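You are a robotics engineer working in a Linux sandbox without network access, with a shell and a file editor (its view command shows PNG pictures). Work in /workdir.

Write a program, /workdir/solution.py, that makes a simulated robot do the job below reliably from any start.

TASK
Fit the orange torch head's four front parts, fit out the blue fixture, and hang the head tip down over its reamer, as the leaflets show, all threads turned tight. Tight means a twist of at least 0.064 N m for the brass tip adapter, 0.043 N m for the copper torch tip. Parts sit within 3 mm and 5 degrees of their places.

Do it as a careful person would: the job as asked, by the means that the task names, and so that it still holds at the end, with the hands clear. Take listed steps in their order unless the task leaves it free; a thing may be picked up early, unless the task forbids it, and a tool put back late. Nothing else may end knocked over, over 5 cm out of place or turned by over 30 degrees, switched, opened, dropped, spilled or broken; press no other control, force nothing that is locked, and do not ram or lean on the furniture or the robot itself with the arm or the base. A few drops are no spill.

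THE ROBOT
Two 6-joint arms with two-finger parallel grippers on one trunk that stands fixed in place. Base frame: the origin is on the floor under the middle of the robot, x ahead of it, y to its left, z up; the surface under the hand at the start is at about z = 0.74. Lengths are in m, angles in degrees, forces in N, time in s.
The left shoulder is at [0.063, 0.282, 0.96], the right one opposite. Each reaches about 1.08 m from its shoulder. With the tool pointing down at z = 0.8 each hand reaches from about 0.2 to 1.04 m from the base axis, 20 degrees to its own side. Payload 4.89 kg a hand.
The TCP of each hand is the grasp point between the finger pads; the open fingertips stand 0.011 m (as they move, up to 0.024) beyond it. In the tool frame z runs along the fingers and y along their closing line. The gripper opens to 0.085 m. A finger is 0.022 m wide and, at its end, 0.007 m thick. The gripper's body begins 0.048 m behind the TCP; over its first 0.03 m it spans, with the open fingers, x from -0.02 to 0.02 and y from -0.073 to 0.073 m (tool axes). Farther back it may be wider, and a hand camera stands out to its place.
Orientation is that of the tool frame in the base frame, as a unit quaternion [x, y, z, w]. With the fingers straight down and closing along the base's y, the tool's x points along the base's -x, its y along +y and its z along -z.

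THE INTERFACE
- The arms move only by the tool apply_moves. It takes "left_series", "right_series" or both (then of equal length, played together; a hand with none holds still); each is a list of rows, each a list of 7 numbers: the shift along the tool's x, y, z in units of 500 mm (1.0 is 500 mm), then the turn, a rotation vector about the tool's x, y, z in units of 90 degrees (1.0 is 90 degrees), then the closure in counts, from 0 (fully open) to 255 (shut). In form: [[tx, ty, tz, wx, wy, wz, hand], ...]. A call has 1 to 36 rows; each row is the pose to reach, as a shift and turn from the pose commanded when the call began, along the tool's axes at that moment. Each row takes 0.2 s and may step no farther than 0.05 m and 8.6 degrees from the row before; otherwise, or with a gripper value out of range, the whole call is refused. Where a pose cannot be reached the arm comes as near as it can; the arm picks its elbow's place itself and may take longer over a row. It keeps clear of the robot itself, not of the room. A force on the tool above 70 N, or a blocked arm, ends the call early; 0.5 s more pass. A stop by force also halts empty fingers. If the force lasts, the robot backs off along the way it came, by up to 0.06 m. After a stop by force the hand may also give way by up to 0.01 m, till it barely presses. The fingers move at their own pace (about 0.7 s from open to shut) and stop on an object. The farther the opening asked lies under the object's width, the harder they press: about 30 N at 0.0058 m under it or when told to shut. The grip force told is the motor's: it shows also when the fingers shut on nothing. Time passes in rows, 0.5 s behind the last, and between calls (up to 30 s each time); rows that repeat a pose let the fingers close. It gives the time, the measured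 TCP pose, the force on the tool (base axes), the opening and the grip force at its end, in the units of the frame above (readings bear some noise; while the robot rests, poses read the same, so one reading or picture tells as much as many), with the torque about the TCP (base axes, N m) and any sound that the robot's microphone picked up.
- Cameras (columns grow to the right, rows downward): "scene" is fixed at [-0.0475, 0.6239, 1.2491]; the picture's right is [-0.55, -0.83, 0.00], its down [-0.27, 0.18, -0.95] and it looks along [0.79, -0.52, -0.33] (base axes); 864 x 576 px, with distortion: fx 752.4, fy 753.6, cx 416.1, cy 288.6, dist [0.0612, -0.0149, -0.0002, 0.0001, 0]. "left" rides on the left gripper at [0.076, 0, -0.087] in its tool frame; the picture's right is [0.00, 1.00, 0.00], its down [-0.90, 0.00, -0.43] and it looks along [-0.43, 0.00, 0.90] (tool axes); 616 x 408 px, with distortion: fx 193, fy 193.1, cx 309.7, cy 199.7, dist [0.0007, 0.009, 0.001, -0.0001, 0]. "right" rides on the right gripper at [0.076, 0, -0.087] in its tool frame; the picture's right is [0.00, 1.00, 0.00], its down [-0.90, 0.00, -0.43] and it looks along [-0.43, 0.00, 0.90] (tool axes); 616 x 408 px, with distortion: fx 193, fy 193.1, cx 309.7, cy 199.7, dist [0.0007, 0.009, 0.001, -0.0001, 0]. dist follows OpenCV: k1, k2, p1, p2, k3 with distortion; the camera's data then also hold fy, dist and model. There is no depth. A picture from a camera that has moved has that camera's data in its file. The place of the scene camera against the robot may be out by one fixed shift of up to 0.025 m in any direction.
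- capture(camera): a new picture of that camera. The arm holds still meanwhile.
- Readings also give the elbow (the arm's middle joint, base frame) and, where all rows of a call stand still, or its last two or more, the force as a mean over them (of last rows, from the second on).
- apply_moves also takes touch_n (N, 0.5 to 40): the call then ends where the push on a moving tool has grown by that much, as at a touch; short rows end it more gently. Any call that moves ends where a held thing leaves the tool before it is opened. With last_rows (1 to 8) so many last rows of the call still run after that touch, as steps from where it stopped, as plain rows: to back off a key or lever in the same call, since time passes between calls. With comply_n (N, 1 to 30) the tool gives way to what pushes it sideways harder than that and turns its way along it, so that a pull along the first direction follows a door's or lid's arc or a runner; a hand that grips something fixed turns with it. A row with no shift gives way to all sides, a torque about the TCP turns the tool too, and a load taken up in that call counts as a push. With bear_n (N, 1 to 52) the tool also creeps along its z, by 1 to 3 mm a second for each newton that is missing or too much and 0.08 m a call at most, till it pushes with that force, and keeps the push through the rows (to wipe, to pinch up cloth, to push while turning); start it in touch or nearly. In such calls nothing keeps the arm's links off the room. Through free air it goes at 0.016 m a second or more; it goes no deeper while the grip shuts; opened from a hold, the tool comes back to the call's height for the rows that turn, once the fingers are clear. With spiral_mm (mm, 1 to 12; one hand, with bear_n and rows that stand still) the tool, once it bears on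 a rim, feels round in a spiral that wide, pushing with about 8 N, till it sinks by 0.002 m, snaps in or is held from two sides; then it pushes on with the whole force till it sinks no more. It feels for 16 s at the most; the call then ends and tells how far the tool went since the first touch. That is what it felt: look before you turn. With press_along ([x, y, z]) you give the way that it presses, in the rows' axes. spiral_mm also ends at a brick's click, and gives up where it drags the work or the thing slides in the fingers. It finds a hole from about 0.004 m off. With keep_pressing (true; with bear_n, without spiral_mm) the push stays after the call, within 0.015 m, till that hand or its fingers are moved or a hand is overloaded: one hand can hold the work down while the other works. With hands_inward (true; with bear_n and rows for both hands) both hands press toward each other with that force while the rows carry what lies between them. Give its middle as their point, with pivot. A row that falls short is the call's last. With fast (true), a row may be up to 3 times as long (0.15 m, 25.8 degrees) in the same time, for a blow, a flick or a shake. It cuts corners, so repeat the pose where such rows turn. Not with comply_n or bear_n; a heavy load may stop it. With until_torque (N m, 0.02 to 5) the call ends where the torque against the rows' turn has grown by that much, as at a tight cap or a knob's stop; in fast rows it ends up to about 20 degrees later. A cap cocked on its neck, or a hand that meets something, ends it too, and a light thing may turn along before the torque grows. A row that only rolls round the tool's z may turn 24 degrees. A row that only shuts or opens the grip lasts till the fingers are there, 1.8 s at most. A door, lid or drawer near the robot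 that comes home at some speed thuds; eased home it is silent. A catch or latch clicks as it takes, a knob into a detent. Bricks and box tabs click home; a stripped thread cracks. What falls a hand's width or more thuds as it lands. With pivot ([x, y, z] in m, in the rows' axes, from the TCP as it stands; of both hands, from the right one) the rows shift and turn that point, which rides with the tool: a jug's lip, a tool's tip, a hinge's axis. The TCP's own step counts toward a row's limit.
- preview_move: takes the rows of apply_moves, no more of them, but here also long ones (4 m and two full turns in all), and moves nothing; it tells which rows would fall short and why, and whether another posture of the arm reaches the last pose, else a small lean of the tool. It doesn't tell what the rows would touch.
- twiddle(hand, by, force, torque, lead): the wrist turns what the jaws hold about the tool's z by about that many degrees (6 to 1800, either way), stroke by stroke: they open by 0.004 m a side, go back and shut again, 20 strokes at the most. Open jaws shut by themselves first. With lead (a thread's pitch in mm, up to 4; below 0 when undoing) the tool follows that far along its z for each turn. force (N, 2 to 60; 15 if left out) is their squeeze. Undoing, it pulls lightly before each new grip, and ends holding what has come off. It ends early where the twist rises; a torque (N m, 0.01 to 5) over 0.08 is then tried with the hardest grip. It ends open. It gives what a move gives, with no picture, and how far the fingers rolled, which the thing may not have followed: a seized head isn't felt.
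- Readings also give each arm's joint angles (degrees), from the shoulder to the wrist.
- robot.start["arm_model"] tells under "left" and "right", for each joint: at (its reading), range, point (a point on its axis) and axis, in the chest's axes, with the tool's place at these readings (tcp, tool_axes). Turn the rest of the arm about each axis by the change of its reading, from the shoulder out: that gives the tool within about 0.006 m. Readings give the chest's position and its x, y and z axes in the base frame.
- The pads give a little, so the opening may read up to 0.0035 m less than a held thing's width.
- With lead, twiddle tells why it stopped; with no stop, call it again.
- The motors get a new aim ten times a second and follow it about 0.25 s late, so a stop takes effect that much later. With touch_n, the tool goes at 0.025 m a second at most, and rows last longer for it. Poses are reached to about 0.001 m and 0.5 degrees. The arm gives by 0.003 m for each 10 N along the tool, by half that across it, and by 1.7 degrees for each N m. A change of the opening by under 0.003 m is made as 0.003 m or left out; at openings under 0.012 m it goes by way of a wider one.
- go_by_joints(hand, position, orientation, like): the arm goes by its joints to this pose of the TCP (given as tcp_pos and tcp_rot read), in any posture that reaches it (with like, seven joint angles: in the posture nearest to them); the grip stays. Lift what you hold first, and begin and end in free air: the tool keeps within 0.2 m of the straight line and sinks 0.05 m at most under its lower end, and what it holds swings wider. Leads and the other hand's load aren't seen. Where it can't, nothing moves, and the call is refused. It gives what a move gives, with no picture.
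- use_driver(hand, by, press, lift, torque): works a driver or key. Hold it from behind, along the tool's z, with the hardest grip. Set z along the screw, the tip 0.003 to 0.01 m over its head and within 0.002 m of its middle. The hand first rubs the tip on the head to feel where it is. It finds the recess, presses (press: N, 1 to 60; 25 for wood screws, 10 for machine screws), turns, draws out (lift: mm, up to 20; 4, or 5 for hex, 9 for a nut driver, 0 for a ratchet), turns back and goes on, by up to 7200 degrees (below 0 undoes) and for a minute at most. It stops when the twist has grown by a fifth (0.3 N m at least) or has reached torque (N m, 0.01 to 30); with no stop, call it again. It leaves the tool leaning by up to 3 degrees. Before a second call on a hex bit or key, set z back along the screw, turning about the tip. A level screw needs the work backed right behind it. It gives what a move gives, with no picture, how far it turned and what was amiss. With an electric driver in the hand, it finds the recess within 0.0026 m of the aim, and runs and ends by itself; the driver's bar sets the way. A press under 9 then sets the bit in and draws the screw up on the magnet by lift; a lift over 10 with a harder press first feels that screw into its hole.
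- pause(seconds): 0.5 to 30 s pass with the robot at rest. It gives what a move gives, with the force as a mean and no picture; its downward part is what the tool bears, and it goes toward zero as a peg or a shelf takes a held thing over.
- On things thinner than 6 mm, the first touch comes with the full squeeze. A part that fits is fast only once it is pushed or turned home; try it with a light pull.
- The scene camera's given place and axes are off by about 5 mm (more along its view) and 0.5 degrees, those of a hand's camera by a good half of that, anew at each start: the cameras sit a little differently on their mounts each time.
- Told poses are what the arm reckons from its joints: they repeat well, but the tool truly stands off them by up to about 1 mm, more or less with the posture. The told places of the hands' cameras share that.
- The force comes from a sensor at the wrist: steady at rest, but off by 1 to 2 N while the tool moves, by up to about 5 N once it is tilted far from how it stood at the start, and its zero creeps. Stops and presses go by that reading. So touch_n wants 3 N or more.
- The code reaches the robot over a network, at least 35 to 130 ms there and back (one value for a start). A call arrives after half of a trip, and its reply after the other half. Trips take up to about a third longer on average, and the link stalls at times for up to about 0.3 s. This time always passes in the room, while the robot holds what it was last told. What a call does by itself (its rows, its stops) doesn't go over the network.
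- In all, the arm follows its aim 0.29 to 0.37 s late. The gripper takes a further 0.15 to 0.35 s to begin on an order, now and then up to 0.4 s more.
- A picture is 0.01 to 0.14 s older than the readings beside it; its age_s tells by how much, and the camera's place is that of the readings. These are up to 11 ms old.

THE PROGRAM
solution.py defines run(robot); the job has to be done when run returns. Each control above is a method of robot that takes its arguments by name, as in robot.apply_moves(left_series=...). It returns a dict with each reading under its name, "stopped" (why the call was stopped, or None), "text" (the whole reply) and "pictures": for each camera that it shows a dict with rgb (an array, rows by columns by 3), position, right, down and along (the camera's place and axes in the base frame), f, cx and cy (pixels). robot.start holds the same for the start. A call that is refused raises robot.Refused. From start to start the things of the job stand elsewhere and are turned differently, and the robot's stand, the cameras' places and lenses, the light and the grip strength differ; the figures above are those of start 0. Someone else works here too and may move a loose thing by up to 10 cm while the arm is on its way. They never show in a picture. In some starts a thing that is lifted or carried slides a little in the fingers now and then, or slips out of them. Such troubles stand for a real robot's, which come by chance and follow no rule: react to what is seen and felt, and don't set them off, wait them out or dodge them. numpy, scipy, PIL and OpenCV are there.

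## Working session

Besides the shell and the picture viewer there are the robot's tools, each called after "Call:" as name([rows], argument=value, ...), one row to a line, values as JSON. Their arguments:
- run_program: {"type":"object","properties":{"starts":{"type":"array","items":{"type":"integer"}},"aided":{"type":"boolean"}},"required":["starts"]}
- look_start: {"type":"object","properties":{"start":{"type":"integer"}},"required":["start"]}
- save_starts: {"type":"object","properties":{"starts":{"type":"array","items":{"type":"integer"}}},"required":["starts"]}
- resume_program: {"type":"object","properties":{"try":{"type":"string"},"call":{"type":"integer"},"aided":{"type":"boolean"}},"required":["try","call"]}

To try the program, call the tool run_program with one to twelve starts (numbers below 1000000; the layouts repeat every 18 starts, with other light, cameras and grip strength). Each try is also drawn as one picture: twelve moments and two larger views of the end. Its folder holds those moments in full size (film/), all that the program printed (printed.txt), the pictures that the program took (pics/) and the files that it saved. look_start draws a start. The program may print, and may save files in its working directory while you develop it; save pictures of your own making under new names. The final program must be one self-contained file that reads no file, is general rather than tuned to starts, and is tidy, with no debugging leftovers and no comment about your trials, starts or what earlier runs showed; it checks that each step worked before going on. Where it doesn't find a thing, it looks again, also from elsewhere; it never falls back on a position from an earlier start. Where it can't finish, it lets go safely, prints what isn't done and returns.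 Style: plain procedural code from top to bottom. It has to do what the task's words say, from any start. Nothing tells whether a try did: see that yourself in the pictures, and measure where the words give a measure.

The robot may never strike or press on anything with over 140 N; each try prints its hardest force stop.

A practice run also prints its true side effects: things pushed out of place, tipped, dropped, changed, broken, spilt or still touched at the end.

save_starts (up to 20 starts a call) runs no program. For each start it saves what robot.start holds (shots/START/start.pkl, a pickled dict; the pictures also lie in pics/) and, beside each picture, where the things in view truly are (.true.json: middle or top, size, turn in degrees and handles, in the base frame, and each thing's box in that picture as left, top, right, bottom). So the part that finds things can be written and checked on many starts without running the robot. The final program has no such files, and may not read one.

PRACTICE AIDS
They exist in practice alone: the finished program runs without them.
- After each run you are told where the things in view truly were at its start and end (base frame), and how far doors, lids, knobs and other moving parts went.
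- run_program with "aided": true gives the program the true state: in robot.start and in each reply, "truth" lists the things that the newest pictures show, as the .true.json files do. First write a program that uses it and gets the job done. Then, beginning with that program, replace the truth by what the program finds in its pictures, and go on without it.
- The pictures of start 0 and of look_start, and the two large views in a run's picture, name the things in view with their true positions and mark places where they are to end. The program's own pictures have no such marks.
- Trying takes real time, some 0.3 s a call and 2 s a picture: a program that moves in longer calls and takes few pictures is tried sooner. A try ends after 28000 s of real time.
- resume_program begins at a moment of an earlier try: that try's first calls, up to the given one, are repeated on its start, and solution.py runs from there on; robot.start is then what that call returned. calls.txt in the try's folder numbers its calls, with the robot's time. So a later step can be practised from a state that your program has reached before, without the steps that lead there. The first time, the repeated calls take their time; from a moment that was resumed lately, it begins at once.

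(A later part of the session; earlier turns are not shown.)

```bash
cd /workdir && cat src/f_*.py src/c_*.py
```

```text
# ---------------------------------------------------------------- looking round

STATIONS = [(-120, -300), (-120, -550), (130, -550), (130, -300), (-120, 30), (-120, 270), (130, 270), (130, 30)]
EASIEST_FIRST = [*HEAVY, "spatter cup", "flask", "rest", "nozzle", "reserve", "spray cup", "reamer", "diffuser", "adapter", "tip"]


def look(robot, hand):
    return make_view(hand, robot.capture(camera=hand)["pictures"][hand])


def viewpoint(hand, spot, distance, yaw, pitch):
    """A free pose, as near to the wanted one as may be, from which the hand's camera sees the spot."""
    changes = [(farther, swerve, lean) for farther in (0, 0.03, 0.06, 0.1, 0.15, 0.2, 0.3)
               for swerve in (0, 25, -25, 50, -50) for lean in (0, 15, -15, 30, -30, 45)]
    solids = obstacles()
    for farther, swerve, lean in sorted(changes, key=lambda c: c[0] / 0.03 + abs(c[1]) / 25 + abs(c[2]) / 15):
        away = distance + farther
        tool = pose(spot, tool_axes(yaw + swerve, pitch + lean)) @ pose([0.18 * away, 0, -away] - arms[hand]["mount"][:3, 3])
        if gaps_at(hand, tool, travelling_balls(None), solids).min() > 0.02:
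            return tool
    return None


def look_at(robot, spot, distance, yaw=0, pitch=0, hand=None):
    """Go and take a picture of a spot; the list is empty if the hand cannot get there."""
    hand = hand or HANDS[int(spot[1] < -0.05)]
    tool = viewpoint(hand, spot, distance, yaw, pitch)
    if tool is None or way_to(hand, tool) is None:
        return []
    travel(robot, hand, tool, 0.014)
    return [look(robot, hand)]


def look_round(robot, spot, distance, pitch=10):
    return [view for yaw in (-100, 0, 100) for view in look_at(robot, spot, distance, yaw, pitch)]


def look_over(robot, places, distance, yaw=0, pitch=0):
    """Pictures of places on the table, given in mm in the fixture's frame."""
    return [view for place in places
            for view in look_at(robot, into_base(world["fixture"], np.r_[place, 0] * MM), distance, yaw, pitch)]


def table_solid(top):
    return world["fixture"] @ pose([0.1, 0, top - 0.2]), np.array([0.36, 1.0, 0.2])


def locate_fixture(robot):
    """Find the fixture and the leaflets from high above; returns the pictures taken."""
    world["fixture"] = pose([0.5, 0, TABLE])
    world["furniture"] = [table_solid(0.27)]
    views = [make_view(hand, robot.start["pictures"][hand]) for hand in HANDS]
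    for hand in HANDS:
        shift_by(robot, hand, UP * max(0, parking_pose(hand)[2, 3] - tool_pose(hand)[2, 3]), 0.04)
    frame = find_fixture(views)
    for place in ((100, 50), (100, -200), (-50, 250), (300, 0)):
        if frame is None:
            views += look_over(robot, [place], 0.42)
            frame = find_fixture(views)
    if frame is None:
        raise Trouble("the blue fixture is nowhere to be seen")
    world["fixture"] = frame
    world["furniture"] = [table_solid(0.27)]
    views += look_over(robot, [(50, 200), (50, -50), (50, -300), (50, -520)], 0.42, pitch=10)
    world["leaflets"] = [solid for frame in find_leaflets(views) for solid in leaflet_solids(frame)]
    return views


def calibrate(robot, hand):
    """Learn from the fixture how the hand's camera truly sits; returns the fixture's pose as this hand has it, and the pictures."""
    spot = into_base(world["fixture"], [0, -0.12 if hand == "left" else -0.17, 0.02])
    views = []
    for stations in (((100, -10), (0, 10), (-100, -10)), ((-50, -20), (50, -20), (140, 0))):
        views += [view for yaw, pitch in stations for view in look_at(robot, spot, 0.25, yaw, pitch, hand)]
        arms[hand]["correction"] = np.eye(4)
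        frame, share = fit_fixture(hand, views, world["fixture"], (8, 8, 6, 5, 4, 3, 2, 1.5, 1.5, 1.5))
        if share > 0.5:
            break
    return frame, views


def easiest_first():
    return sorted(world["parts"], key=lambda part: EASIEST_FIRST.index(part["kind"]))


def survey(robot):
    """Find the fixture, the leaflets and all parts that are in sight."""
    views = locate_fixture(robot)
    bare = [unexplained(view, world["leaflets"]) for view in views]
    tall = [world["fixture"] @ pose(UP * PLATE[4] * MM)] + search(bare, "head", spots_in(WORKPLACE)[::3], False, [])[:1]
    world["furniture"] = [table_solid(0.125)] + world["leaflets"] + [solid for frame in tall for solid in solids_of("head", frame)]
    views += look_over(robot, STATIONS[:4], 0.26)
    right_frame, right_views = calibrate(robot, "right")
    world["fixture"], left_views = calibrate(robot, "left")
    middle = np.array(STUD) * MM
    arms["right"]["offset"] = into_base(world["fixture"], middle) - into_base(right_frame, middle)
    views += right_views + left_views + look_over(robot, STATIONS[4:], 0.26)
    world["furniture"] = [table_solid(0)] + world["leaflets"] + fixture_solids(world["fixture"])
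    doubtful = []
    for part in easiest_first():
        found = sightings(views, part, WORKPLACE)
        if found and found[0][1] > 0.12:
            part["frame"] = found[0][0]
        if not (found and found[0][1] > SURE and tilt_of(found[0][0]) < 20):
            doubtful.append((part, found))
    for part, found in doubtful:
        inspect(robot, part, found)


def inspect(robot, part, found):
    """Look closely at the places where a part may be, till it is there; tells whether it was."""
    kind, passable = part["kind"], PASSABLE.get(part["kind"], 0.3)
    for pitch, least in ((15, 0.4 * passable), (-15, passable)):
        for guess in [frame for frame, score in found[:3] if score > least]:
            part["frame"], middle = guess, middle_of(kind, guess)
            views = look_round(robot, middle, 0.13 + 0.5 * length_of(kind), pitch)
            for frame, score in sightings(views, part, area_round(middle, 25 + 0.4 * length_of(kind) / MM), thorough=True)[:1]:
                if score > passable:
                    turned_right = {"tip": tip_turned_right, "reserve": reserve_turned_right}
                    part["frame"] = turned_right[kind](views, frame) if kind in turned_right and lying(frame) else frame
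                    return True
    part["frame"] = None
    return False


def check_neighbours(view, part):
    """Forget the places of loose parts that a picture ought to show but does not."""
    eye = camera_of(view)[:3, 3]
    for one in world["parts"]:
        if one is not part and one["frame"] is not None and not one["seated"]:
            points = into_base(one["frame"], skin_of(one["kind"])[0])
            if math.dist(points.mean(0), eye) < 0.3 and blocked(eye, points, obstacles(one)).mean() < 0.3:
                rest = unexplained(view, part_solids(one))
                if in_the_open(rest, project(rest, points)).mean() > 0.9 and resting_fit([rest], one["kind"], one["frame"])[1] < GONE:
                    lose(one, points.mean(0))


def found_in(robot, part, views, area, thorough):
    """Search fresh views for a part, and for others that have gone astray; tells whether it was there."""
    for view in views:
        check_neighbours(view, part)
    for one in easiest_first():
        if one["frame"] is None and (one is part or one["last"] is not None):
            inspect(robot, one, sightings(views, one, area, thorough))
    return part["frame"] is not None


def find_again(robot, part):
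    """Search for a part round where it last was, then all over the table, twice."""
    if part["last"] is not None:
        spot = np.r_[part["last"][:2], TABLE]
        if found_in(robot, part, look_round(robot, spot, 0.25, 0), area_round(spot, 200), True):
            return
    for yaw in (0, 90):
        views = look_over(robot, STATIONS, 0.26, yaw) + look_over(robot, [(0, 130), (0, -130), (0, -400)], 0.26, -90)
        if found_in(robot, part, views, WORKPLACE, yaw > 0):
            return
    raise Lost("the %s is nowhere to be seen" % part["kind"])


# ---------------------------------------------------------------- pictures

SCATTER = np.vstack([np.zeros(6), np.random.default_rng(0).normal(size=(2500, 6))])


def make_view(hand, picture):
    """A hand camera's picture, freed of the lens's distortion, with a mask of what the hand itself does not hide."""
    lens = np.array([[picture["f"], 0, picture["cx"]], [0, picture.get("fy", picture["f"]), picture["cy"]], [0, 0, 1]])
    rgb = np.asarray(picture["rgb"], np.float32)
    layers = cv2.undistort(np.dstack([rgb, np.ones_like(rgb[..., 0])]), lens, np.array(picture.get("dist", [0.0] * 5)))
    view = {"hand": hand, "told": told_camera(picture), "lens": lens,
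            "smooth": cv2.GaussianBlur(layers[..., :3], (0, 0), 0.65),
            "free": ndimage.binary_erosion(layers[..., 3] > 0.99, iterations=4).astype(np.uint8)}
    view["free"][int(lens[1, 2] + 0.61 * lens[1, 1]):] = 0
    width = latest[hand + "_width"]
    balls = np.vstack([finger_balls(width), body_balls(width)])
    mount = arms[hand]["mount"] @ arms[hand]["correction"]
    depths = into_frame(mount, balls[:, :3])[:, 2]
    for pixel, depth, radius in zip(project(view, balls[:, :3], mount), depths, balls[:, 3]):
        if depth > 0.03:
            cv2.circle(view["free"], np.round(pixel).astype(int).tolist(), int(lens[0, 0] * (radius + 0.002) / depth) + 1, 0, -1)
    return view


def camera_of(view):
    arm = arms[view["hand"]]
    return shifted(view["told"], arm["offset"]) @ arm["correction"]


def project(view, points, camera=None):
    """Pixels of points in the base frame; those behind the camera land far off the picture."""
    matrix = view["lens"] @ inverse(camera_of(view) if camera is None else camera)[:3]
    rays = cv2.transform(points.reshape(1, -1, 3), matrix).reshape(points.shape) if points.size else points
    return rays[..., :2] / np.maximum(rays[..., 2:], 1e-5)


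def sample(image, pixels):
    """Values of an image between its pixels; zero outside it."""
    count = pixels.size // 2
    padded = np.zeros((count // 256 + 1, 256, 2), np.float32)
    padded.reshape(-1, 2)[:count] = pixels.reshape(-1, 2)
    values = cv2.remap(image, padded, None, cv2.INTER_LINEAR)
    return values.reshape(-1, *image.shape[2:])[:count].reshape(*pixels.shape[:-1], *image.shape[2:])


def blocked(eye, points, solids):
    """Which points are hidden from the eye behind one of the solids."""
    hidden = np.zeros(len(points), bool)
    for frame, half in solids:
        start = into_frame(frame, points)
        ray = into_frame(frame, eye) - start + 1e-9
        slabs = slice(2, 3) if len(half) == 2 else slice(0, 3)
        size = half[-1:] if len(half) == 2 else half
        ends = np.sort([(-size - start[:, slabs]) / ray[:, slabs], (size - start[:, slabs]) / ray[:, slabs]], axis=0)
        enter, leave = ends[0].max(1), ends[1].min(1)
        if len(half) == 2:
            a, b = np.sum(ray[:, :2] ** 2, 1), np.sum(ray[:, :2] * start[:, :2], 1)
            root = np.sqrt(np.maximum(b * b - a * (np.sum(start[:, :2] ** 2, 1) - half[0] ** 2), 0))
            enter, leave = np.maximum(enter, (-b - root) / a), np.minimum(leave, (-b + root) / a)
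        hidden |= (np.minimum(leave, 1) - np.maximum(enter, 0)) * np.linalg.norm(ray, axis=1) > 0.002
    return hidden


def edge_pixels(view, frame, edges):
    """Where a model's edges lie in the picture, and the directions square to them, to their right."""
    pixels = project(view, into_base(frame, edges[:, :3]))
    along = unit(project(view, into_base(frame, edges[:, :3] + 1e-4 * edges[:, 3:6])) - pixels)
    return pixels, np.c_[-along[:, 1], along[:, 0]]


def contrasts_across(view, pixels, normals, reach, darker_right=False):
    """Offsets in quarter pixels across each model edge, and the picture's contrast at each."""
    offsets = np.arange(-reach - 0.5, reach + 0.51, 0.25)
    line = pixels[:, None] + normals[:, None] * offsets[:, None]
    aside = normals[:, None, ::-1] * [1, -1]
    colours = sum(sample(view["smooth"], line + k * aside) for k in (-1, 0, 1)) / 3
    steps = ndimage.gaussian_filter1d(colours[:, :-4] - colours[:, 4:], 1.2, axis=1, mode="nearest")
    return offsets[2:-2], steps[..., 0] if darker_right else np.linalg.norm(steps, axis=2) / np.sqrt(3)


def find_edges(view, pixels, normals, reach, darker_right=False):
    """The offset in pixels to the clearest edge across each model edge, and that edge's contrast."""
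    offsets, contrast = contrasts_across(view, pixels, normals, reach, darker_right)
    peaks = (contrast[:, 1:-1] >= contrast[:, :-2]) & (contrast[:, 1:-1] > contrast[:, 2:])
    merit = peaks * np.sqrt(np.maximum(contrast[:, 1:-1], 0)) * np.exp(-0.5 * (offsets[1:-1] / reach) ** 2)
    rows, best = np.arange(len(pixels)), merit.argmax(1) + 1
    before, at, after = (contrast[rows, best + k] for k in (-1, 0, 1))
    between = np.clip(0.5 * (before - after) / np.minimum(before - 2 * at + after, -1e-6), -1, 1)
    return offsets[best] + 0.25 * between, at * (merit.max(1) > 0)


def in_the_open(view, pixels):
    return sample(view["free"], pixels) > 0


def slopes(function, count):
    """A function's value at zero and its derivatives there."""
    value = function(np.zeros(count))
    return value, np.stack([(function(step) - value) / 1e-5 for step in 1e-5 * np.eye(count)], -1)


def fit_fixture(hand, views, frame, reaches, cover=(), calibrate=True):
    """Fit the fixture's pose, and with it the camera's true seat on the hand; returns the pose and the share of edges met."""
    leeway = np.array([0.02, 0.02, 1e-5, 1e-5, 1e-5, 0.1] + ([0.003] * 3 + [0.007] * 3 if calibrate else [1e-6] * 6))
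    first, share = frame, 0.0
    for reach in reaches:
        drift = np.r_[difference(first, frame), difference(np.eye(4), arms[hand]["correction"]) * calibrate]
        normal, right = np.diag(leeway ** -2.0), -drift / leeway ** 2
        met = []
        for view in views:
            camera = camera_of(view)
            pixels, normals = edge_pixels(view, frame, FIXTURE_EDGES)
            seen = in_the_open(view, pixels) & ~blocked(camera[:3, 3], into_base(frame, FIXTURE_EDGES[:, :3]),
                                                        [box_solid(frame, *BLOCK), *cover])
            if seen.sum() < 10:
                continue
            points, normals = FIXTURE_EDGES[seen, :3], normals[seen]
            offsets, contrast = find_edges(view, pixels[seen], normals, reach, darker_right=True)
            _, slope = slopes(lambda change: np.sum(normals * project(
                view, into_base(nudged(frame, change[:6]), points), nudged(camera, change[6:])), 1), 12)
            weights = (contrast > 5) / (1 + (offsets / (0.2 * reach)) ** 2)
            normal += slope.T @ (slope * weights[:, None])
            right += slope.T @ (offsets * weights)
            met.extend((contrast > 5) & (abs(offsets) < 0.8))
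        change = np.linalg.solve(normal, right)
        frame = nudged(frame, change[:6])
        arms[hand]["correction"] = nudged(arms[hand]["correction"], change[6:])
        share = np.mean(met) if met else 0.0
    return frame, share


def visible_outline(view, kind, frame, cover):
    """The part's edges that this view shows."""
    eye = camera_of(view)[:3, 3]
    edges = outline(kind, into_frame(frame, eye))
    points = into_base(frame, edges[:, :3])
    return edges[in_the_open(view, project(view, points)) & ~blocked(eye, points, cover)]


def votes_for(view, pixels, normals, offsets):
    """How much edge the picture shows for each row of offsets across the model's edges."""
    reach = min(np.ceil(np.percentile(abs(offsets[:200]), 99)) + 1, 30)
    _, contrast = contrasts_across(view, pixels, normals, reach)
    crest = (contrast / (ndimage.maximum_filter1d(contrast, 13, axis=1) + 0.1)) ** 3 * contrast / (contrast + 5)
    columns = np.clip(np.round(4 * (offsets + reach)), 0, contrast.shape[1] - 1).astype(int)
    return crest[np.arange(len(pixels)), columns].sum(1)


def fit_part(views, kind, frame, leeway, cover=(), pivot=None):
    """Move a part's model onto its edges in the views.

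    Leeway tells how far it may be off along (m) and about (rad) the pivot's axes, by default those
    of the base at the part's middle. Returns the pose and the share of edges met.
    """
    if pivot is None:
        pivot = pose(middle_of(kind, frame))
    seat, change, share = inverse(pivot) @ frame, np.zeros(6), 0.0
    stiffness = np.maximum(leeway, 1e-6) ** -2.0
    for scatter, reach in ((1, 0), (0.3, 0), (0, 2), (0, 1.5), (0, 1.5)):
        guesses = scatter * SCATTER * leeway
        votes = -0.5 * (change + guesses) ** 2 @ stiffness
        normal, right, met = np.diag(stiffness), -stiffness * change, []
        probes = [nudged(pivot, change + step) @ seat for step in 1e-5 * np.eye(6)]
        for view in views:
            edges = visible_outline(view, kind, frame, cover)
            if len(edges) < 6:
                continue
            pixels, normals = edge_pixels(view, frame, edges)
            moved = project(view, np.array([into_base(probe, edges[:, :3]) for probe in probes]))
            slope = np.sum((moved - pixels) * normals, 2).T / 1e-5
            if scatter:
                votes += votes_for(view, pixels, normals, guesses @ slope.T)
                continue
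            offsets, contrast = find_edges(view, pixels, normals, reach)
            weights = contrast ** 2 / (contrast ** 2 + 64) / (1 + (offsets / (0.3 * reach)) ** 2)
            normal += slope.T @ (slope * weights[:, None])
            right += slope.T @ (offsets * weights)
            met.extend(contrast ** 2 / (contrast ** 2 + 9) / (1 + (offsets / 0.7) ** 4))
        change = change + (guesses[votes.argmax()] if scatter else np.linalg.solve(normal, right))
        frame = nudged(pivot, change) @ seat
        share = np.mean(met) if met else 0.0
    return frame, share
```

```bash
cd /workdir && cat src/e_*.py; cat mk.sh; cat dev/harness.py; cat /tmp/drop2.py
```

```text
# ---------------------------------------------------------------- finding things

WORKPLACE = (-245, 300, -720, 420)
SURE = 0.45
GONE = 0.13
PASSABLE = {"tip": 0.15, "adapter": 0.2, "reamer": 0.24}


def level_grid(xs, ys, z):
    return np.stack([*np.meshgrid(xs, ys, indexing="ij"), np.full((len(xs), len(ys)), z)], -1)


def guess_fixture(views):
    """Where a plate with its block covers the most blue; returns that pose and the share of blue there."""
    step = 0.005
    xs, ys = np.arange(0.1, 1.2, step), np.arange(-0.9, 0.9, step)
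    maps = []
    for *_, top in (PLATE, BLOCK):
        blue, seen = 0.2, 0.4
        for view in views:
            red, green, bluish = np.moveaxis(view["smooth"], -1, 0)
            pixels = project(view, level_grid(xs, ys, TABLE + top * MM))
            free = in_the_open(view, pixels)
            blue = blue + free * sample(((bluish > 1.8 * red + 25) & (bluish > 1.4 * green)).astype(np.float32), pixels)
            seen = seen + free
        maps.append((blue / seen).astype(np.float32))
    around = level_grid(np.arange(-72, 73) * step, np.arange(-72, 73) * step, 0)
    best, best_share = None, 0.0
    for yaw in np.arange(-90, 90, 2.0):
        x, y, _ = np.moveaxis(around @ turn(UP, yaw) / MM, -1, 0)
        masks = [((x > x0) & (x < x1) & (y > y0) & (y < y1)).astype(np.float32) for x0, x1, y0, y1, _ in (PLATE, BLOCK)]
        shares = sum(cv2.filter2D(blue, -1, mask) for blue, mask in zip(maps, masks)) / np.sum(masks)
        i, j = np.unravel_index(shares.argmax(), shares.shape)
        if shares[i, j] > best_share:
            best, best_share = pose([xs[i], ys[j], TABLE], turn(UP, yaw)), shares[i, j]
    return best, best_share


def find_fixture(views):
    """The fixture's pose, or None if the views do not show it well."""
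    guess, _ = guess_fixture(views)
    about = guess @ pose([0, (PLATE[2] + PLATE[3]) * MM, 0], turn(UP, 180))
    (_, chance), (frame, share) = sorted((fit_fixture(HANDS[0], views, start, (8, 8, 6, 5, 4, 3, 2, 2), calibrate=False)
                                          for start in (guess, about)), key=lambda fit: fit[1])
    return frame if share > max(0.24, 1.4 * chance) else None


def add_clues(view):
    """Give a view maps of its edges' directions and of the parts' colours; the first of those colours marks the edges."""
    if "edges" in view:
        return
    free = view["free"] > 0
    down, across = np.gradient(cv2.GaussianBlur(view["smooth"], (0, 0), 0.6), axis=(0, 1))
    power = (across ** 2 + down ** 2).mean(2)
    view["edges"] = np.dstack([(across ** 2 - down ** 2).mean(2), (2 * across * down).mean(2)]) / (power[..., None] + 16)
    tints = -np.diff(np.log(view["smooth"] + 10), axis=2)
    tints -= arms[view["hand"]].setdefault("cast", np.median(tints[free], 0))
    hue = np.degrees(np.arctan2(tints[..., 1], tints[..., 0]))
    vivid = np.clip(np.linalg.norm(tints, axis=2) / 0.14 - 0.9, 0, 1)
    light = view["smooth"].max(2)
    dark = np.clip(3.6 - 5 * light / np.percentile(light[free], 60), 0, 1) * (1 - 0.7 * vivid)
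    shades = [dark] + [vivid * np.clip(2.2 - abs(hue - own) / 10, 0, 1) for own in HUES.values()]
    view["colours"] = np.uint8(255 * np.dstack([power > 14, *shades]))


@functools.cache
def cage(*half):
    """Points round a solid of these half sizes."""
    ring = circle((0, 0, 0), half[0] / MM + 1, 16) if len(half) == 2 else polygon(oblong((0, 0, 0), half[0] / MM, half[1] / MM), 30)
    return np.vstack([ring[:, :3] + side * half[-1] * UP for side in (-1, 0, 1)])


def unexplained(view, solids):
    """A copy of the view in which the pixels that these solids account for are left out."""
    add_clues(view)
    free, camera = view["free"].copy(), camera_of(view)
    for frame, half in solids:
        points = into_base(frame, cage(*half))
        points = points[into_frame(camera, points)[:, 2] > 0.01]
        if len(points):
            cv2.fillConvexPoly(free, cv2.convexHull(np.round(project(view, points, camera)).astype(np.int32)), 0)
    return dict(view, free=free, distances={})


def distances_to(view, colour):
    """A map of the distance, in quarter pixels, to the nearest pixel of a colour."""
    if colour not in view["distances"]:
        marked = (view["colours"][..., colour_number(colour)] > 127) * view["free"]
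        view["distances"][colour] = cv2.convertScaleAbs(np.minimum(cv2.distanceTransform(1 - marked, cv2.DIST_L2, 3), 63), alpha=4)
    return view["distances"][colour]


def edge_match(view, frame, edges, shifts):
    """For each shift of a model: the sum of the picture's edges along the model's own, and how many are in sight."""
    across, down = edge_pixels(view, frame, edges)[1].T
    pixels = project(view, np.float32(into_base(frame, edges[:, :3])) + np.float32(shifts[:, None]))
    clues, seen = sample(view["edges"], pixels), in_the_open(view, pixels)
    return np.array([(seen * clues[..., 0]) @ (across ** 2 - down ** 2) + (seen * clues[..., 1]) @ (2 * across * down), seen.sum(1)])


def best_leaflet(views, frames, shifts):
    found = []
    for frame in frames:
        total, seen = sum(edge_match(view, frame, LEAFLET_EDGES, shifts) for view in views)
        scores = total / (seen + 20)
        found.append((scores.max(), shifted(frame, shifts[scores.argmax()])))
    return max(found, key=lambda one: one[0])


def find_leaflets(views):
    """The poses of the two leaflets' stands behind the fixture."""
    views = [unexplained(view, fixture_solids(world["fixture"])) for view in views]
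    blurred = [dict(view, edges=cv2.GaussianBlur(view["edges"], (0, 0), 1.5)) for view in views]
    wide = level_grid(np.arange(-0.14, 0.15, 0.008), np.arange(-0.05, 0.05, 0.01), 0).reshape(-1, 3)
    near = level_grid(np.arange(-0.008, 0.009, 0.002), np.arange(-0.008, 0.009, 0.002), 0).reshape(-1, 3)
    found = []
    for y in np.arange(-0.8, 0.6, 0.1):
        _, frame = best_leaflet(blurred, [world["fixture"] @ pose([0.22, y, 0], turn(UP, yaw)) for yaw in range(-36, 37, 3)], wide)
        found.append(best_leaflet(views, [frame @ pose(axes=turn(UP, yaw)) for yaw in np.arange(-2, 2.1, 0.5)], near))
    found.sort(key=lambda one: -one[0])
    first = found[0][1]
    return [first, next(frame for _, frame in found if np.linalg.norm(frame[:3, 3] - first[:3, 3]) > 0.38)]


def likeness(views, kind, frame, shifts=np.zeros((1, 3))):
    """For each shift of a part's pose, how well the views show its outline and its colours there, up to 1."""
    edge, seen, colour, coloured = np.zeros(len(shifts)), 12.0, 0.3, 0.3
    skin, numbers = skin_of(kind)
    for view in views:
        add_clues(view)
        eye = into_frame(frame, camera_of(view)[:3, 3])
        edges = np.vstack([outline(kind, eye)] + ([streaks(kind, eye)] if kind in STREAKED and lying(frame) else []))
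        edges = edges[::1 + (len(shifts) > 1) * len(edges) // 70]
        total, count = edge_match(view, frame, edges, shifts)
        edge, seen = edge + total, seen + 0.85 * count + 0.15 * len(edges)
        if numbers.any():
            shown = np.flatnonzero(unshaded(kind, skin, eye) & (numbers > 0))
            shown = shown[::1 + len(shown) // 16]
            pixels = project(view, into_base(frame, skin[shown] * [0.7, 0.7, 1]) + shifts[:, None])
            tints, free = sample(view["colours"], pixels)[:, np.arange(len(shown)), numbers[shown]], in_the_open(view, pixels)
            colour, coloured = colour + (tints / 255 * free).sum(1), coloured + free.sum(1)
    return edge / seen * (0.2 + 0.8 * np.minimum(colour / coloured / 0.7, 1))


def views_of(views, kind, frame, count):
    """The views that show most of the part from nearest."""
    points = into_base(frame, skin_of(kind)[0][::3])
    merits = [np.mean(in_the_open(view, project(view, points))) ** 2 / np.linalg.norm(camera_of(view)[:3, 3] - points.mean(0))
              for view in views]
    return [views[k] for k in np.argsort(merits)[::-1][:count] if merits[k] > 0.3]


def plausible(views, kind, height, points):
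    """Which points look, in most views, as if the part's axis passed through them at this height of the part."""
    _, _, radius, _, colour, _ = next(section for section in SECTIONS[kind] if section[1] > height)
    agree, seen = np.zeros((2, len(points)))
    for view in views if len(points) else ():
        pixels = project(view, points)
        local = into_frame(camera_of(view), points)
        weights = in_the_open(view, pixels) / np.sum(local ** 2, 1) ** 2
        apart = sample(distances_to(view, colour), pixels) / 4 * local[:, 2] / view["lens"][0, 0]
        agree += weights * (apart < radius * MM * (0.5 if colour_number(colour) else 1))
        seen += weights
    return agree > 0.55 * seen + 10


def attitudes(kind, fallen):
    """The ways that a part can rest on a level surface, as frames with the part's first mark over the origin."""
    period = {"spatter cup": 180}.get(kind, 1)
    if fallen:
        yaws = np.arange(0, 360, np.clip(0.6 / length_of(kind), 4, 15))
        turns = [turn(UP, yaw) @ turn(EX, tilt) @ turn(UP, spin)
                 for yaw in yaws for tilt in LYING_TILTS.get(kind, [90]) for spin in range(0, period, 90)]
        turns += [turn(UP, spin) @ turn(EX, 180) for spin in range(0, period, 6) if kind not in ("head", "torch", "tip", "adapter", "diffuser")]
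    else:
        turns = [turn(UP, spin) for spin in range(0, period, 6)]
    return [pose([*-axes[:2, 2] * MARKS[kind][0] * MM, -np.min(rims_of(kind)[:, :3] @ axes[2])], axes) for axes in turns]


def search(views, kind, spots, fallen, solids):
    """The likeliest poses of a part that rests on one of the spots, clear of the solids."""
    first, *others = MARKS[kind]
    found, hopeful, nearest = [], {}, {}
    for frame in attitudes(kind, fallen):
        level = round(into_base(frame, first * MM * UP)[2], 3)
        if level not in hopeful:
            hopeful[level] = spots[plausible(views, kind, first, spots + level * UP)]
        left = hopeful[level]
        for height in others:
            left = left[plausible(views, kind, height, left + into_base(frame, height * MM * UP))]
        for solid in solids if len(left) else ():
            left = left[distance_to(solid, left + middle_of(kind, frame)) > 0.002]
        tiles = np.floor(left[:, :2] / 0.05) @ [1000, 1]
        for tile in np.unique(tiles):
            group = left[tiles == tile]
            there = shifted(frame, group.mean(0))
            if tile not in nearest:
                nearest[tile] = views_of(views, kind, there, 3)
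            scores = likeness(nearest[tile], kind, there, group - group.mean(0))
            found.append((scores.max(), shifted(frame, group[scores.argmax()])))
    return [frame for _, frame in sorted(found, key=lambda one: -one[0])]


def resting_fit(views, kind, frame, slack=0.002):
    """Fit a part that keeps resting as it does; returns its pose and its likeness."""
    near = views_of(views, kind, frame, 4)
    swivel = 0.25 if tilt_of(frame) < 20 and kind in THREADS else min(0.2, 2 * slack / length_of(kind))
    frame, _ = fit_part(near, kind, frame, [slack, slack, 0.0004, 0, 0, swivel])
    return frame, likeness(near, kind, frame)[0]


def spots_in(area):
    """A fine grid on the table and on the fixture's level faces; the area is given in the fixture's frame."""
    spots = level_grid(np.arange(max(area[0], WORKPLACE[0]), area[1], 2.5), np.arange(area[2], area[3], 2.5), 0.0).reshape(-1, 3)
    x, y, _ = spots.T
    for x0, x1, y0, y1, top in (PLATE, BLOCK, TRAY):
        spots[(x > x0) & (x < x1) & (y > y0) & (y < y1), 2] = top
    return into_base(world["fixture"], spots * MM)


def area_round(point, reach):
    x, y, _ = into_frame(world["fixture"], point) / MM
    return x - reach, x + reach, y - reach, y + reach


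def sightings(views, part, area, thorough=False):
    """The likeliest poses of a part in an area, well apart from each other, each with its likeness."""
    kind, spots = part["kind"], spots_in(area)
    others, fixture = world["leaflets"] + part_solids(part), fixture_solids(world["fixture"])
    views = [unexplained(view, others) for view in views]
    found = []
    if kind in SOCKETS:
        found.append(resting_fit(views, kind, world["fixture"] @ pose(np.array(SOCKETS[kind]) * MM), 0.0007))
    walls = [wall for box in (PLATE, BLOCK, TRAY) for wall in walls_of(world["fixture"], *box)]
    views = [unexplained(view, walls + fixture[3:] if thorough else fixture) for view in views]
    for fallen in (False, True):
        if max([0] + [score for _, score in found]) < SURE:
            found += [resting_fit(views, kind, frame) for frame in search(views, kind, spots, fallen, others + fixture)[:6 + 8 * thorough]]
    distinct = []
    for frame, score in sorted(found, key=lambda one: -one[1] - 0.03 * (tilt_of(one[0]) < 20)):
        if all(math.dist(middle_of(kind, frame), middle_of(kind, kept)) > 0.025 for kept, _ in distinct):
            distinct.append((frame, score))
    return distinct


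def end_for_end(kind, frame):
    return frame @ pose(UP * length_of(kind), turn(EY, 180))


def tip_turned_right(views, frame):
    """A lying tip's pose, end for end if the width of the copper along it fits better that way."""
    heights, across = np.arange(-5, 34.1, 0.25), np.arange(-8, 8.1, 0.25)
    knots = np.array([(z, radius * (1 + 0.015 * flats)) for z0, z1, r0, r1, _, flats in SECTIONS["tip"]
                      for z, radius in ((z0, r0), (z1, r1))])
    profile = np.float32(ndimage.gaussian_filter1d(np.interp(heights[10:-10], *knots.T, 0, 0), 3))
    votes = np.zeros(2)
    for view in views:
        sideways = unit(np.cross(frame[:3, 2], camera_of(view)[:3, 3] - frame[:3, 3]))
        points = frame[:3, 3] + (heights[:, None, None] * frame[:3, 2] + across[:, None] * sideways) * MM
        widths = np.float32((np.log(sample(view["smooth"], project(view, points)) + 10) @ [1, 0, -1]).sum(1))
        votes += [1 / (1.003 - cv2.matchTemplate(widths, model, cv2.TM_CCOEFF_NORMED).max()) for model in (profile, profile[::-1])]
    return frame if votes[0] > votes[1] else end_for_end("tip", frame)


def reserve_turned_right(views, frame):
    """A lying reserve nozzle's pose, set so that its two dark grooves are near its foot."""
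    heights, rated = np.arange(5, 27, 0.25), []
    for way in (frame, end_for_end("reserve", frame)):
        dips = 0
        for view in views:
            x, y, _ = into_frame(way, camera_of(view)[:3, 3])
            angles = np.arctan2(y, x) + np.linspace(-0.9, 0.9, 25)
            points = (13.4 * np.c_[np.cos(angles), np.sin(angles), 0 * angles] + heights[:, None, None] * UP) * MM
            pixels = project(view, into_base(way, points))
            light = np.log(sample(view["smooth"], pixels).mean(2) + 20)
            dips += np.clip(np.minimum(light[:-12], light[12:]) - light[6:-6], 0, 0.1) * in_the_open(view, pixels[6:-6])
        pairs = np.minimum(dips[:-12], dips[12:]).sum(1)
        rated.append((pairs.max(), way @ pose(UP * (heights[12 + pairs.argmax()] - GROOVES) * MM)))
    return max(rated, key=lambda one: one[0])[1]


def head_spun_right(views, frame):
    """The head's pose, spun so that the corners of its foot lie under the bright screws of its red ring."""
    angles = np.radians(np.arange(0, 360, 0.5))
    spokes = np.c_[np.cos(angles), np.sin(angles), 0 * angles]
    points = (27.5 * spokes + np.arange(21, 25.1, 0.5)[:, None, None] * UP) * MM
    total = 0
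    for view in views:
        pixels = project(view, into_base(frame, points))
        red, green, _ = np.moveaxis(sample(view["smooth"], pixels) + 5, -1, 0)
        facing = np.sum(spokes * unit(into_frame(frame, camera_of(view)[:3, 3]) - points), -1)
        total += np.sum(np.clip(3 * green / red - 1.5, 0, 1) * np.clip(facing - 0.45, 0, 1) * in_the_open(view, pixels) * np.exp(6j * angles))
    return spun(frame, np.degrees(np.angle(total)) / 6)
#!/bin/bash
# mk.sh [run call] [extra.py]
cd /workdir
if [ "$1" = final ]; then cat src/*.py > solution.py; else
cat src/*.py dev/harness.py > solution.py
if [ -n "$2" ]; then echo "RESUME=('$1',$2)" >> solution.py; else echo "RESUME=None" >> solution.py; fi
[ -n "$EXTRA" ] && cat $EXTRA >> solution.py
fi
python3 -c "exec(open('/workdir/solution.py').read().replace(\"open('log.txt','w')\",'None'))" && wc -l solution.py

# ======== DEV HARNESS ========
import pickle, copy, time, builtins, traceback, glob
np.set_printoptions(suppress=True, linewidth=200, precision=4)
LOG=open('log.txt','w'); T0=time.time()
def log(*a): builtins.print(*a,file=LOG,flush=True)
def print(*a): builtins.print(*[str(x)[:110] for x in a],'#%d'%N[0]); log('PRINT',*a)
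N=[0]; STATES={}; META={}; TRUTH=[]
KIND={'reamer':'reamer','head rest':'rest','small oil flask':'flask','yellow spatter cup':'spatter cup','silver reserve nozzle':'reserve','orange torch head':'head','brass spray cup':'spray cup','brass tip adapter':'adapter','white gas diffuser':'diffuser','copper torch tip':'tip','copper torch nozzle':'nozzle'}
class Proxy:
    def __init__(s,r): s.r=r; s.start=r.start; s.Refused=r.Refused
    def __getattr__(s,name):
        def call(**k):
            try: r=getattr(s.r,name)(**k)
            except s.Refused as e: log('   REFUSED',name,e); raise
            N[0]+=1
            if name=='capture':
                h=k['camera']; TRUTH[:]=r.get('truth') or []
                META[N[0]]={'hand':h,'latest':{a:b for a,b in latest.items() if a not in('pictures','arm_model','truth')},'truth':list(TRUTH),'state':copy.deepcopy((arms,world))}
                log('   #%d capture %s'%(N[0],h)); return r
            h=k.get('hand') or ('right' if 'right_series' in k else 'left')
            ex=[l for l in r['text'].split('\n') if not l.startswith(('left_','right_','chest','time_s','left joints','right joints'))]
            ex=' | '.join(l.replace('the force on the tool changed by as much as was asked','TOUCH').split('; the commanded pose')[0][:200] for l in ex)
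            o={a:b for a,b in k.items() if not a.endswith('series') and a!='hand'}
            log('   #%d t%.0f %s%s %s n%d %s F%s w%.1f g%.0f %s'%(N[0],r['time_s'],'' if name=='apply_moves' else name,o or '',h[0],len(k.get(h+'_series',[])),r[h+'_tcp_pos'],r[h+'_contact_force'],r[h+'_width']*1000,r[h+'_grasp_force'],ex))
            return r
        return call
def mm(v): return (np.asarray(v)*1000).round(1)
def where(kind,F):
    if F is None: return 'None'
    c=middle_of('head' if kind=='torch' else kind,F); s='%s tilt %.1f az %.0f'%(mm(c),tilt_of(F),np.degrees(np.arctan2(F[1,2],F[0,2])))
    ts=[t for t in TRUTH if KIND.get(t['name'])==kind.replace('torch','head')]
    if ts:
        t=min(ts,key=lambda t:np.linalg.norm(t['centre']-c)); s+=' ERR %s true tilt %s'%(mm(c-t['centre']),t['tilt'])
    return s
def save(): pickle.dump((STATES,META),open('states.pkl','wb'))
def wrap(name,before=None,after=None):
    f=globals()[name]
    def g(*a,**k):
        if before: before(*a,**k)
        t=time.process_time(); r=f(*a,**k)
        if after: after(r,*a,**k)
        if name in('sightings','choose_grasp','find_way','table_goal') and time.process_time()-t>10: log('  SLOW',name,round(time.process_time()-t))
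        return r
    globals()[name]=g
def mark(robot,part):
    STATES[N[0]]=copy.deepcopy((arms,world,{a:b for a,b in latest.items() if a not in('pictures','truth')})); save(); log('MARK',part['kind'],N[0],'real %d'%(time.time()-T0))
LAST={}
def gripstr(G): return '%s lean %.1f side %.1f'%(mm(G[:3,3]),np.degrees(np.arctan2(-G[0,2],-G[2,2])),np.degrees(np.arcsin(np.clip(G[1,2],-1,1))))
wrap('fit',mark)
wrap('fit_part',None,lambda r,*a,**k:LAST.setdefault('fits',[]).append(r))
wrap('resting_fit',None,lambda r,v,kind,F,slack=0:slack==0.0025 and log('  pregrasp',kind,'like %.2f'%r[1],'moved',mm(r[0][:3,3]-F[:3,3]),where(kind,r[0])))
wrap('fit_fixture',None,lambda r,h,v,F,*a,**k:log('  fixture',h,len(v),'share %.2f'%r[1],mm(r[0][:3,3]),'yaw %.2f'%np.degrees(r[0][1,0]),mm(difference(np.eye(4),arms[h]['correction'])) if k.get('calibrate',True) else ''))
wrap('sightings',None,lambda r,v,p,*a,**k:log('  sight',p['kind'],len(v),'; '.join('%.2f %s'%(s,where(p['kind'],F).split(' ERR')[0]) for F,s in r[:2])))
wrap('inspect',None,lambda r,rb,p,f:log('  inspected',p['kind'],r,where(p['kind'],p['frame'])))
wrap('choose_grasp',None,lambda r,p,f:log('  NOGRASP',p['kind']) if r is None else log('  grasp',p['kind'],r['purpose'],r['hand'],'cost %.1f room %s'%(r['cost'],r['room']),gripstr(r['grip'])))
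wrap('check_grip',lambda v,p:LAST.update(g=p['grip'],fits=[]),lambda r,v,p:log('  inhand',p['kind'],gripstr(LAST['g']),'->',gripstr(p['grip']),'shares %.2f %.2f'%(LAST['fits'][0][1],max(f[1] for f in LAST['fits'][1:])),where(p['kind'],held_frame(p['hand']))))
wrap('seat_in_view',None,lambda r,v,p:log('  seat',p['kind'],mm(r-seat_of(p)[:3,3]),'share %.2f'%LAST['fits'][-1][1]))
wrap('feel_in',lambda rb,p,s,n:LAST.update(seat=s,part=p),lambda r,rb,p,s,n:LAST.pop('seat'))
wrap('lower',None,lambda r,rb,h,*a:'seat' in LAST and arms[h]['load'] and log('  peck',LAST['part']['kind'],mm(lower_end(LAST['part']['kind'],held_frame(h))-lower_end(LAST['part']['kind'],LAST['seat']))))
wrap('check_seat',None,lambda r,rb,p:log('  seated',p['kind'],'share %.2f'%LAST['fits'][-1][1],mm(p['frame'][:3,3]-seat_of(p)[:3,3]),where(p['kind'],p['frame'])))
wrap('check_neighbours',lambda v,p:LAST.update(n=[q['frame'] is None for q in world['parts']]),lambda r,v,p:[log('  GONE',q['kind']) for q,w in zip(world['parts'],LAST['n']) if q['frame'] is None and not w])
real_run=run
def run(robot):
    global prepare,survey
    if RESUME:
        a,w,l=pickle.load(open('/workdir/runs/%s/states.pkl'%RESUME[0],'rb'))[0][RESUME[1]]
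        arms.update(a); world.update(w); latest.update(l); N[0]=RESUME[1]
        for p,(kind,seat,depth,home,step,push) in zip(world['steps'],JOB): p.update(push=push,seat=np.array(seat)*MM,depth=depth*MM,home=home*MM,step=step*MM)
        prepare=survey=lambda r:None
    try: real_run(Proxy(robot))
    except Exception: log(traceback.format_exc()); builtins.print(traceback.format_exc()[-600:])
    finally: save(); log('END real %d'%(time.time()-T0))
# practice: drop parts on their way to the seat, and recover
_put=put_on_seat; _keep=keep_trying; RNG=[]
def put_on_seat(robot,part):
    if not RNG: RNG.append(np.random.default_rng(int(abs(world['fixture'][0,3])*1e7)))
    rng=RNG[0]; h=part['hand']; seat=seat_goal(part,part)
    if seat is not None and part['kind'] not in HEAVY and not part.get('dropped') and rng.random()<.5 and into_frame(world['fixture'],tool_pose(h)[:3,3])[0]>-.16:
        part['dropped']=True
        follow(robot,h,way_to(h,hover_over(seat,part,part['grip'],True))[:rng.integers(1,4)])
        set_opening(robot,h,part['width']+.01); set_opening(robot,h,0); raise Trouble('HARNESS DROP')
    _put(robot,part)
def keep_trying(robot,part):
    if part['kind'] in GUIDES and not [p for p in world['steps'] if p['kind']==GUIDES[part['kind']]][0]['fast']: return
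    try: _keep(robot,part)
    except Trouble as e:
        print('GAVE UP',e); part['last']=None if part['frame'] is None else part['last']
```

```bash
cd /workdir && cat dev/ed.py; ls runs | tail -30; cat runs/0{17,18,20}*/log.txt | grep -o 'g[0-9]* [A-Za-z].*' | sed 's/^g[0-9]* //; s/[-0-9.]\+/N/g' | cut -c1-230 | sort | uniq -c | sort -rn | head -40
```

```text
import glob
def sub(path, old, new, n=1):
    if len(path)==1: path=glob.glob('/workdir/src/%s_*.py'%path)[0]
    s=open(path).read(); assert s.count(old)==n,(path,old,s.count(old)); open(path,'w').write(s.replace(old,new))
def put(path, name, new):
    """replace top-level function `name`"""
    import re
    if len(path)==1: path=glob.glob('/workdir/src/%s_*.py'%path)[0]
    s=open(path).read(); m=re.search(r'^def %s\(.*?(?=^\S|\Z)'%name,s,re.S|re.M); assert m,name
    m2=re.search(r'^\S',s[m.start()+4:].split('\n',1)[1],re.M); first=s.index('\n',m.start())+1
    end=first+m2.start() if m2 else len(s)
    new=new.strip('\n')
    open(path,'w').write((s[:m.start()]+(new+'\n\n\n' if new else '')+s[end:]).rstrip('\n')+'\n')
017_start2
017_start3
017_start4
017_start5
017_start6
017_start8
018_start1
018_start12
018_start13
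018_start15
018_start4
018_start5
018_start6
018_start8
019_start0
019_start10
019_start12
019_start16
019_start17
019_start2
019_start7
019_start9
020_start20
020_start25
020_start27
020_start28
020_start30
020_start34
020_start35
020_start37
    620 stopped in row N (left hand): TOUCH
    170 stopped in row N (right hand): TOUCH
     85 left hand out of reach, approached as far as the arm can: row N (row N: the arm would meet the robot's body; short by N m and N degrees)
     77 fingers rolled: N | strokes: N | stopped: the twist at the wrist rose to the torque asked for
     54 heard: snap
     40 fingers rolled: N | strokes: N
     26 the right forearm leant on something, up to N N | hardest press of base, trunk or arm so far: N N | stops so far: N
     19 heard: thud
      9 the right forearm leant on something, up to N N | hardest press of base, trunk or arm so far: N N | stops so far: N | stopped in row N (right hand): the arm was blocked (forearm on something outside)
      9 outside); the commanded pose is now the measured one
      8 hardest press of base, trunk or arm so far: N N | stops so far: N
      7 left the tool; the commanded pose is now the measured one
      5 stopped in row N (right hand): the held thing left the tool
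      5 stopped in row N (left hand): the held thing left the tool
      3 right hand out of reach, approached as far as the arm can: row N (row N: the arm would meet the robot's body; short by N m and N degrees)
      1 the right forearm leant on something, up to N N
      1 the hands: the left arm could not get there
      1 left hand out of reach, approached as far as the arm can: row N (row N: joint N at its end (N is at the shoulder); short by N m and N degrees)
      1 heard: thud | stopped in row N (right hand): the held thing left the tool
```

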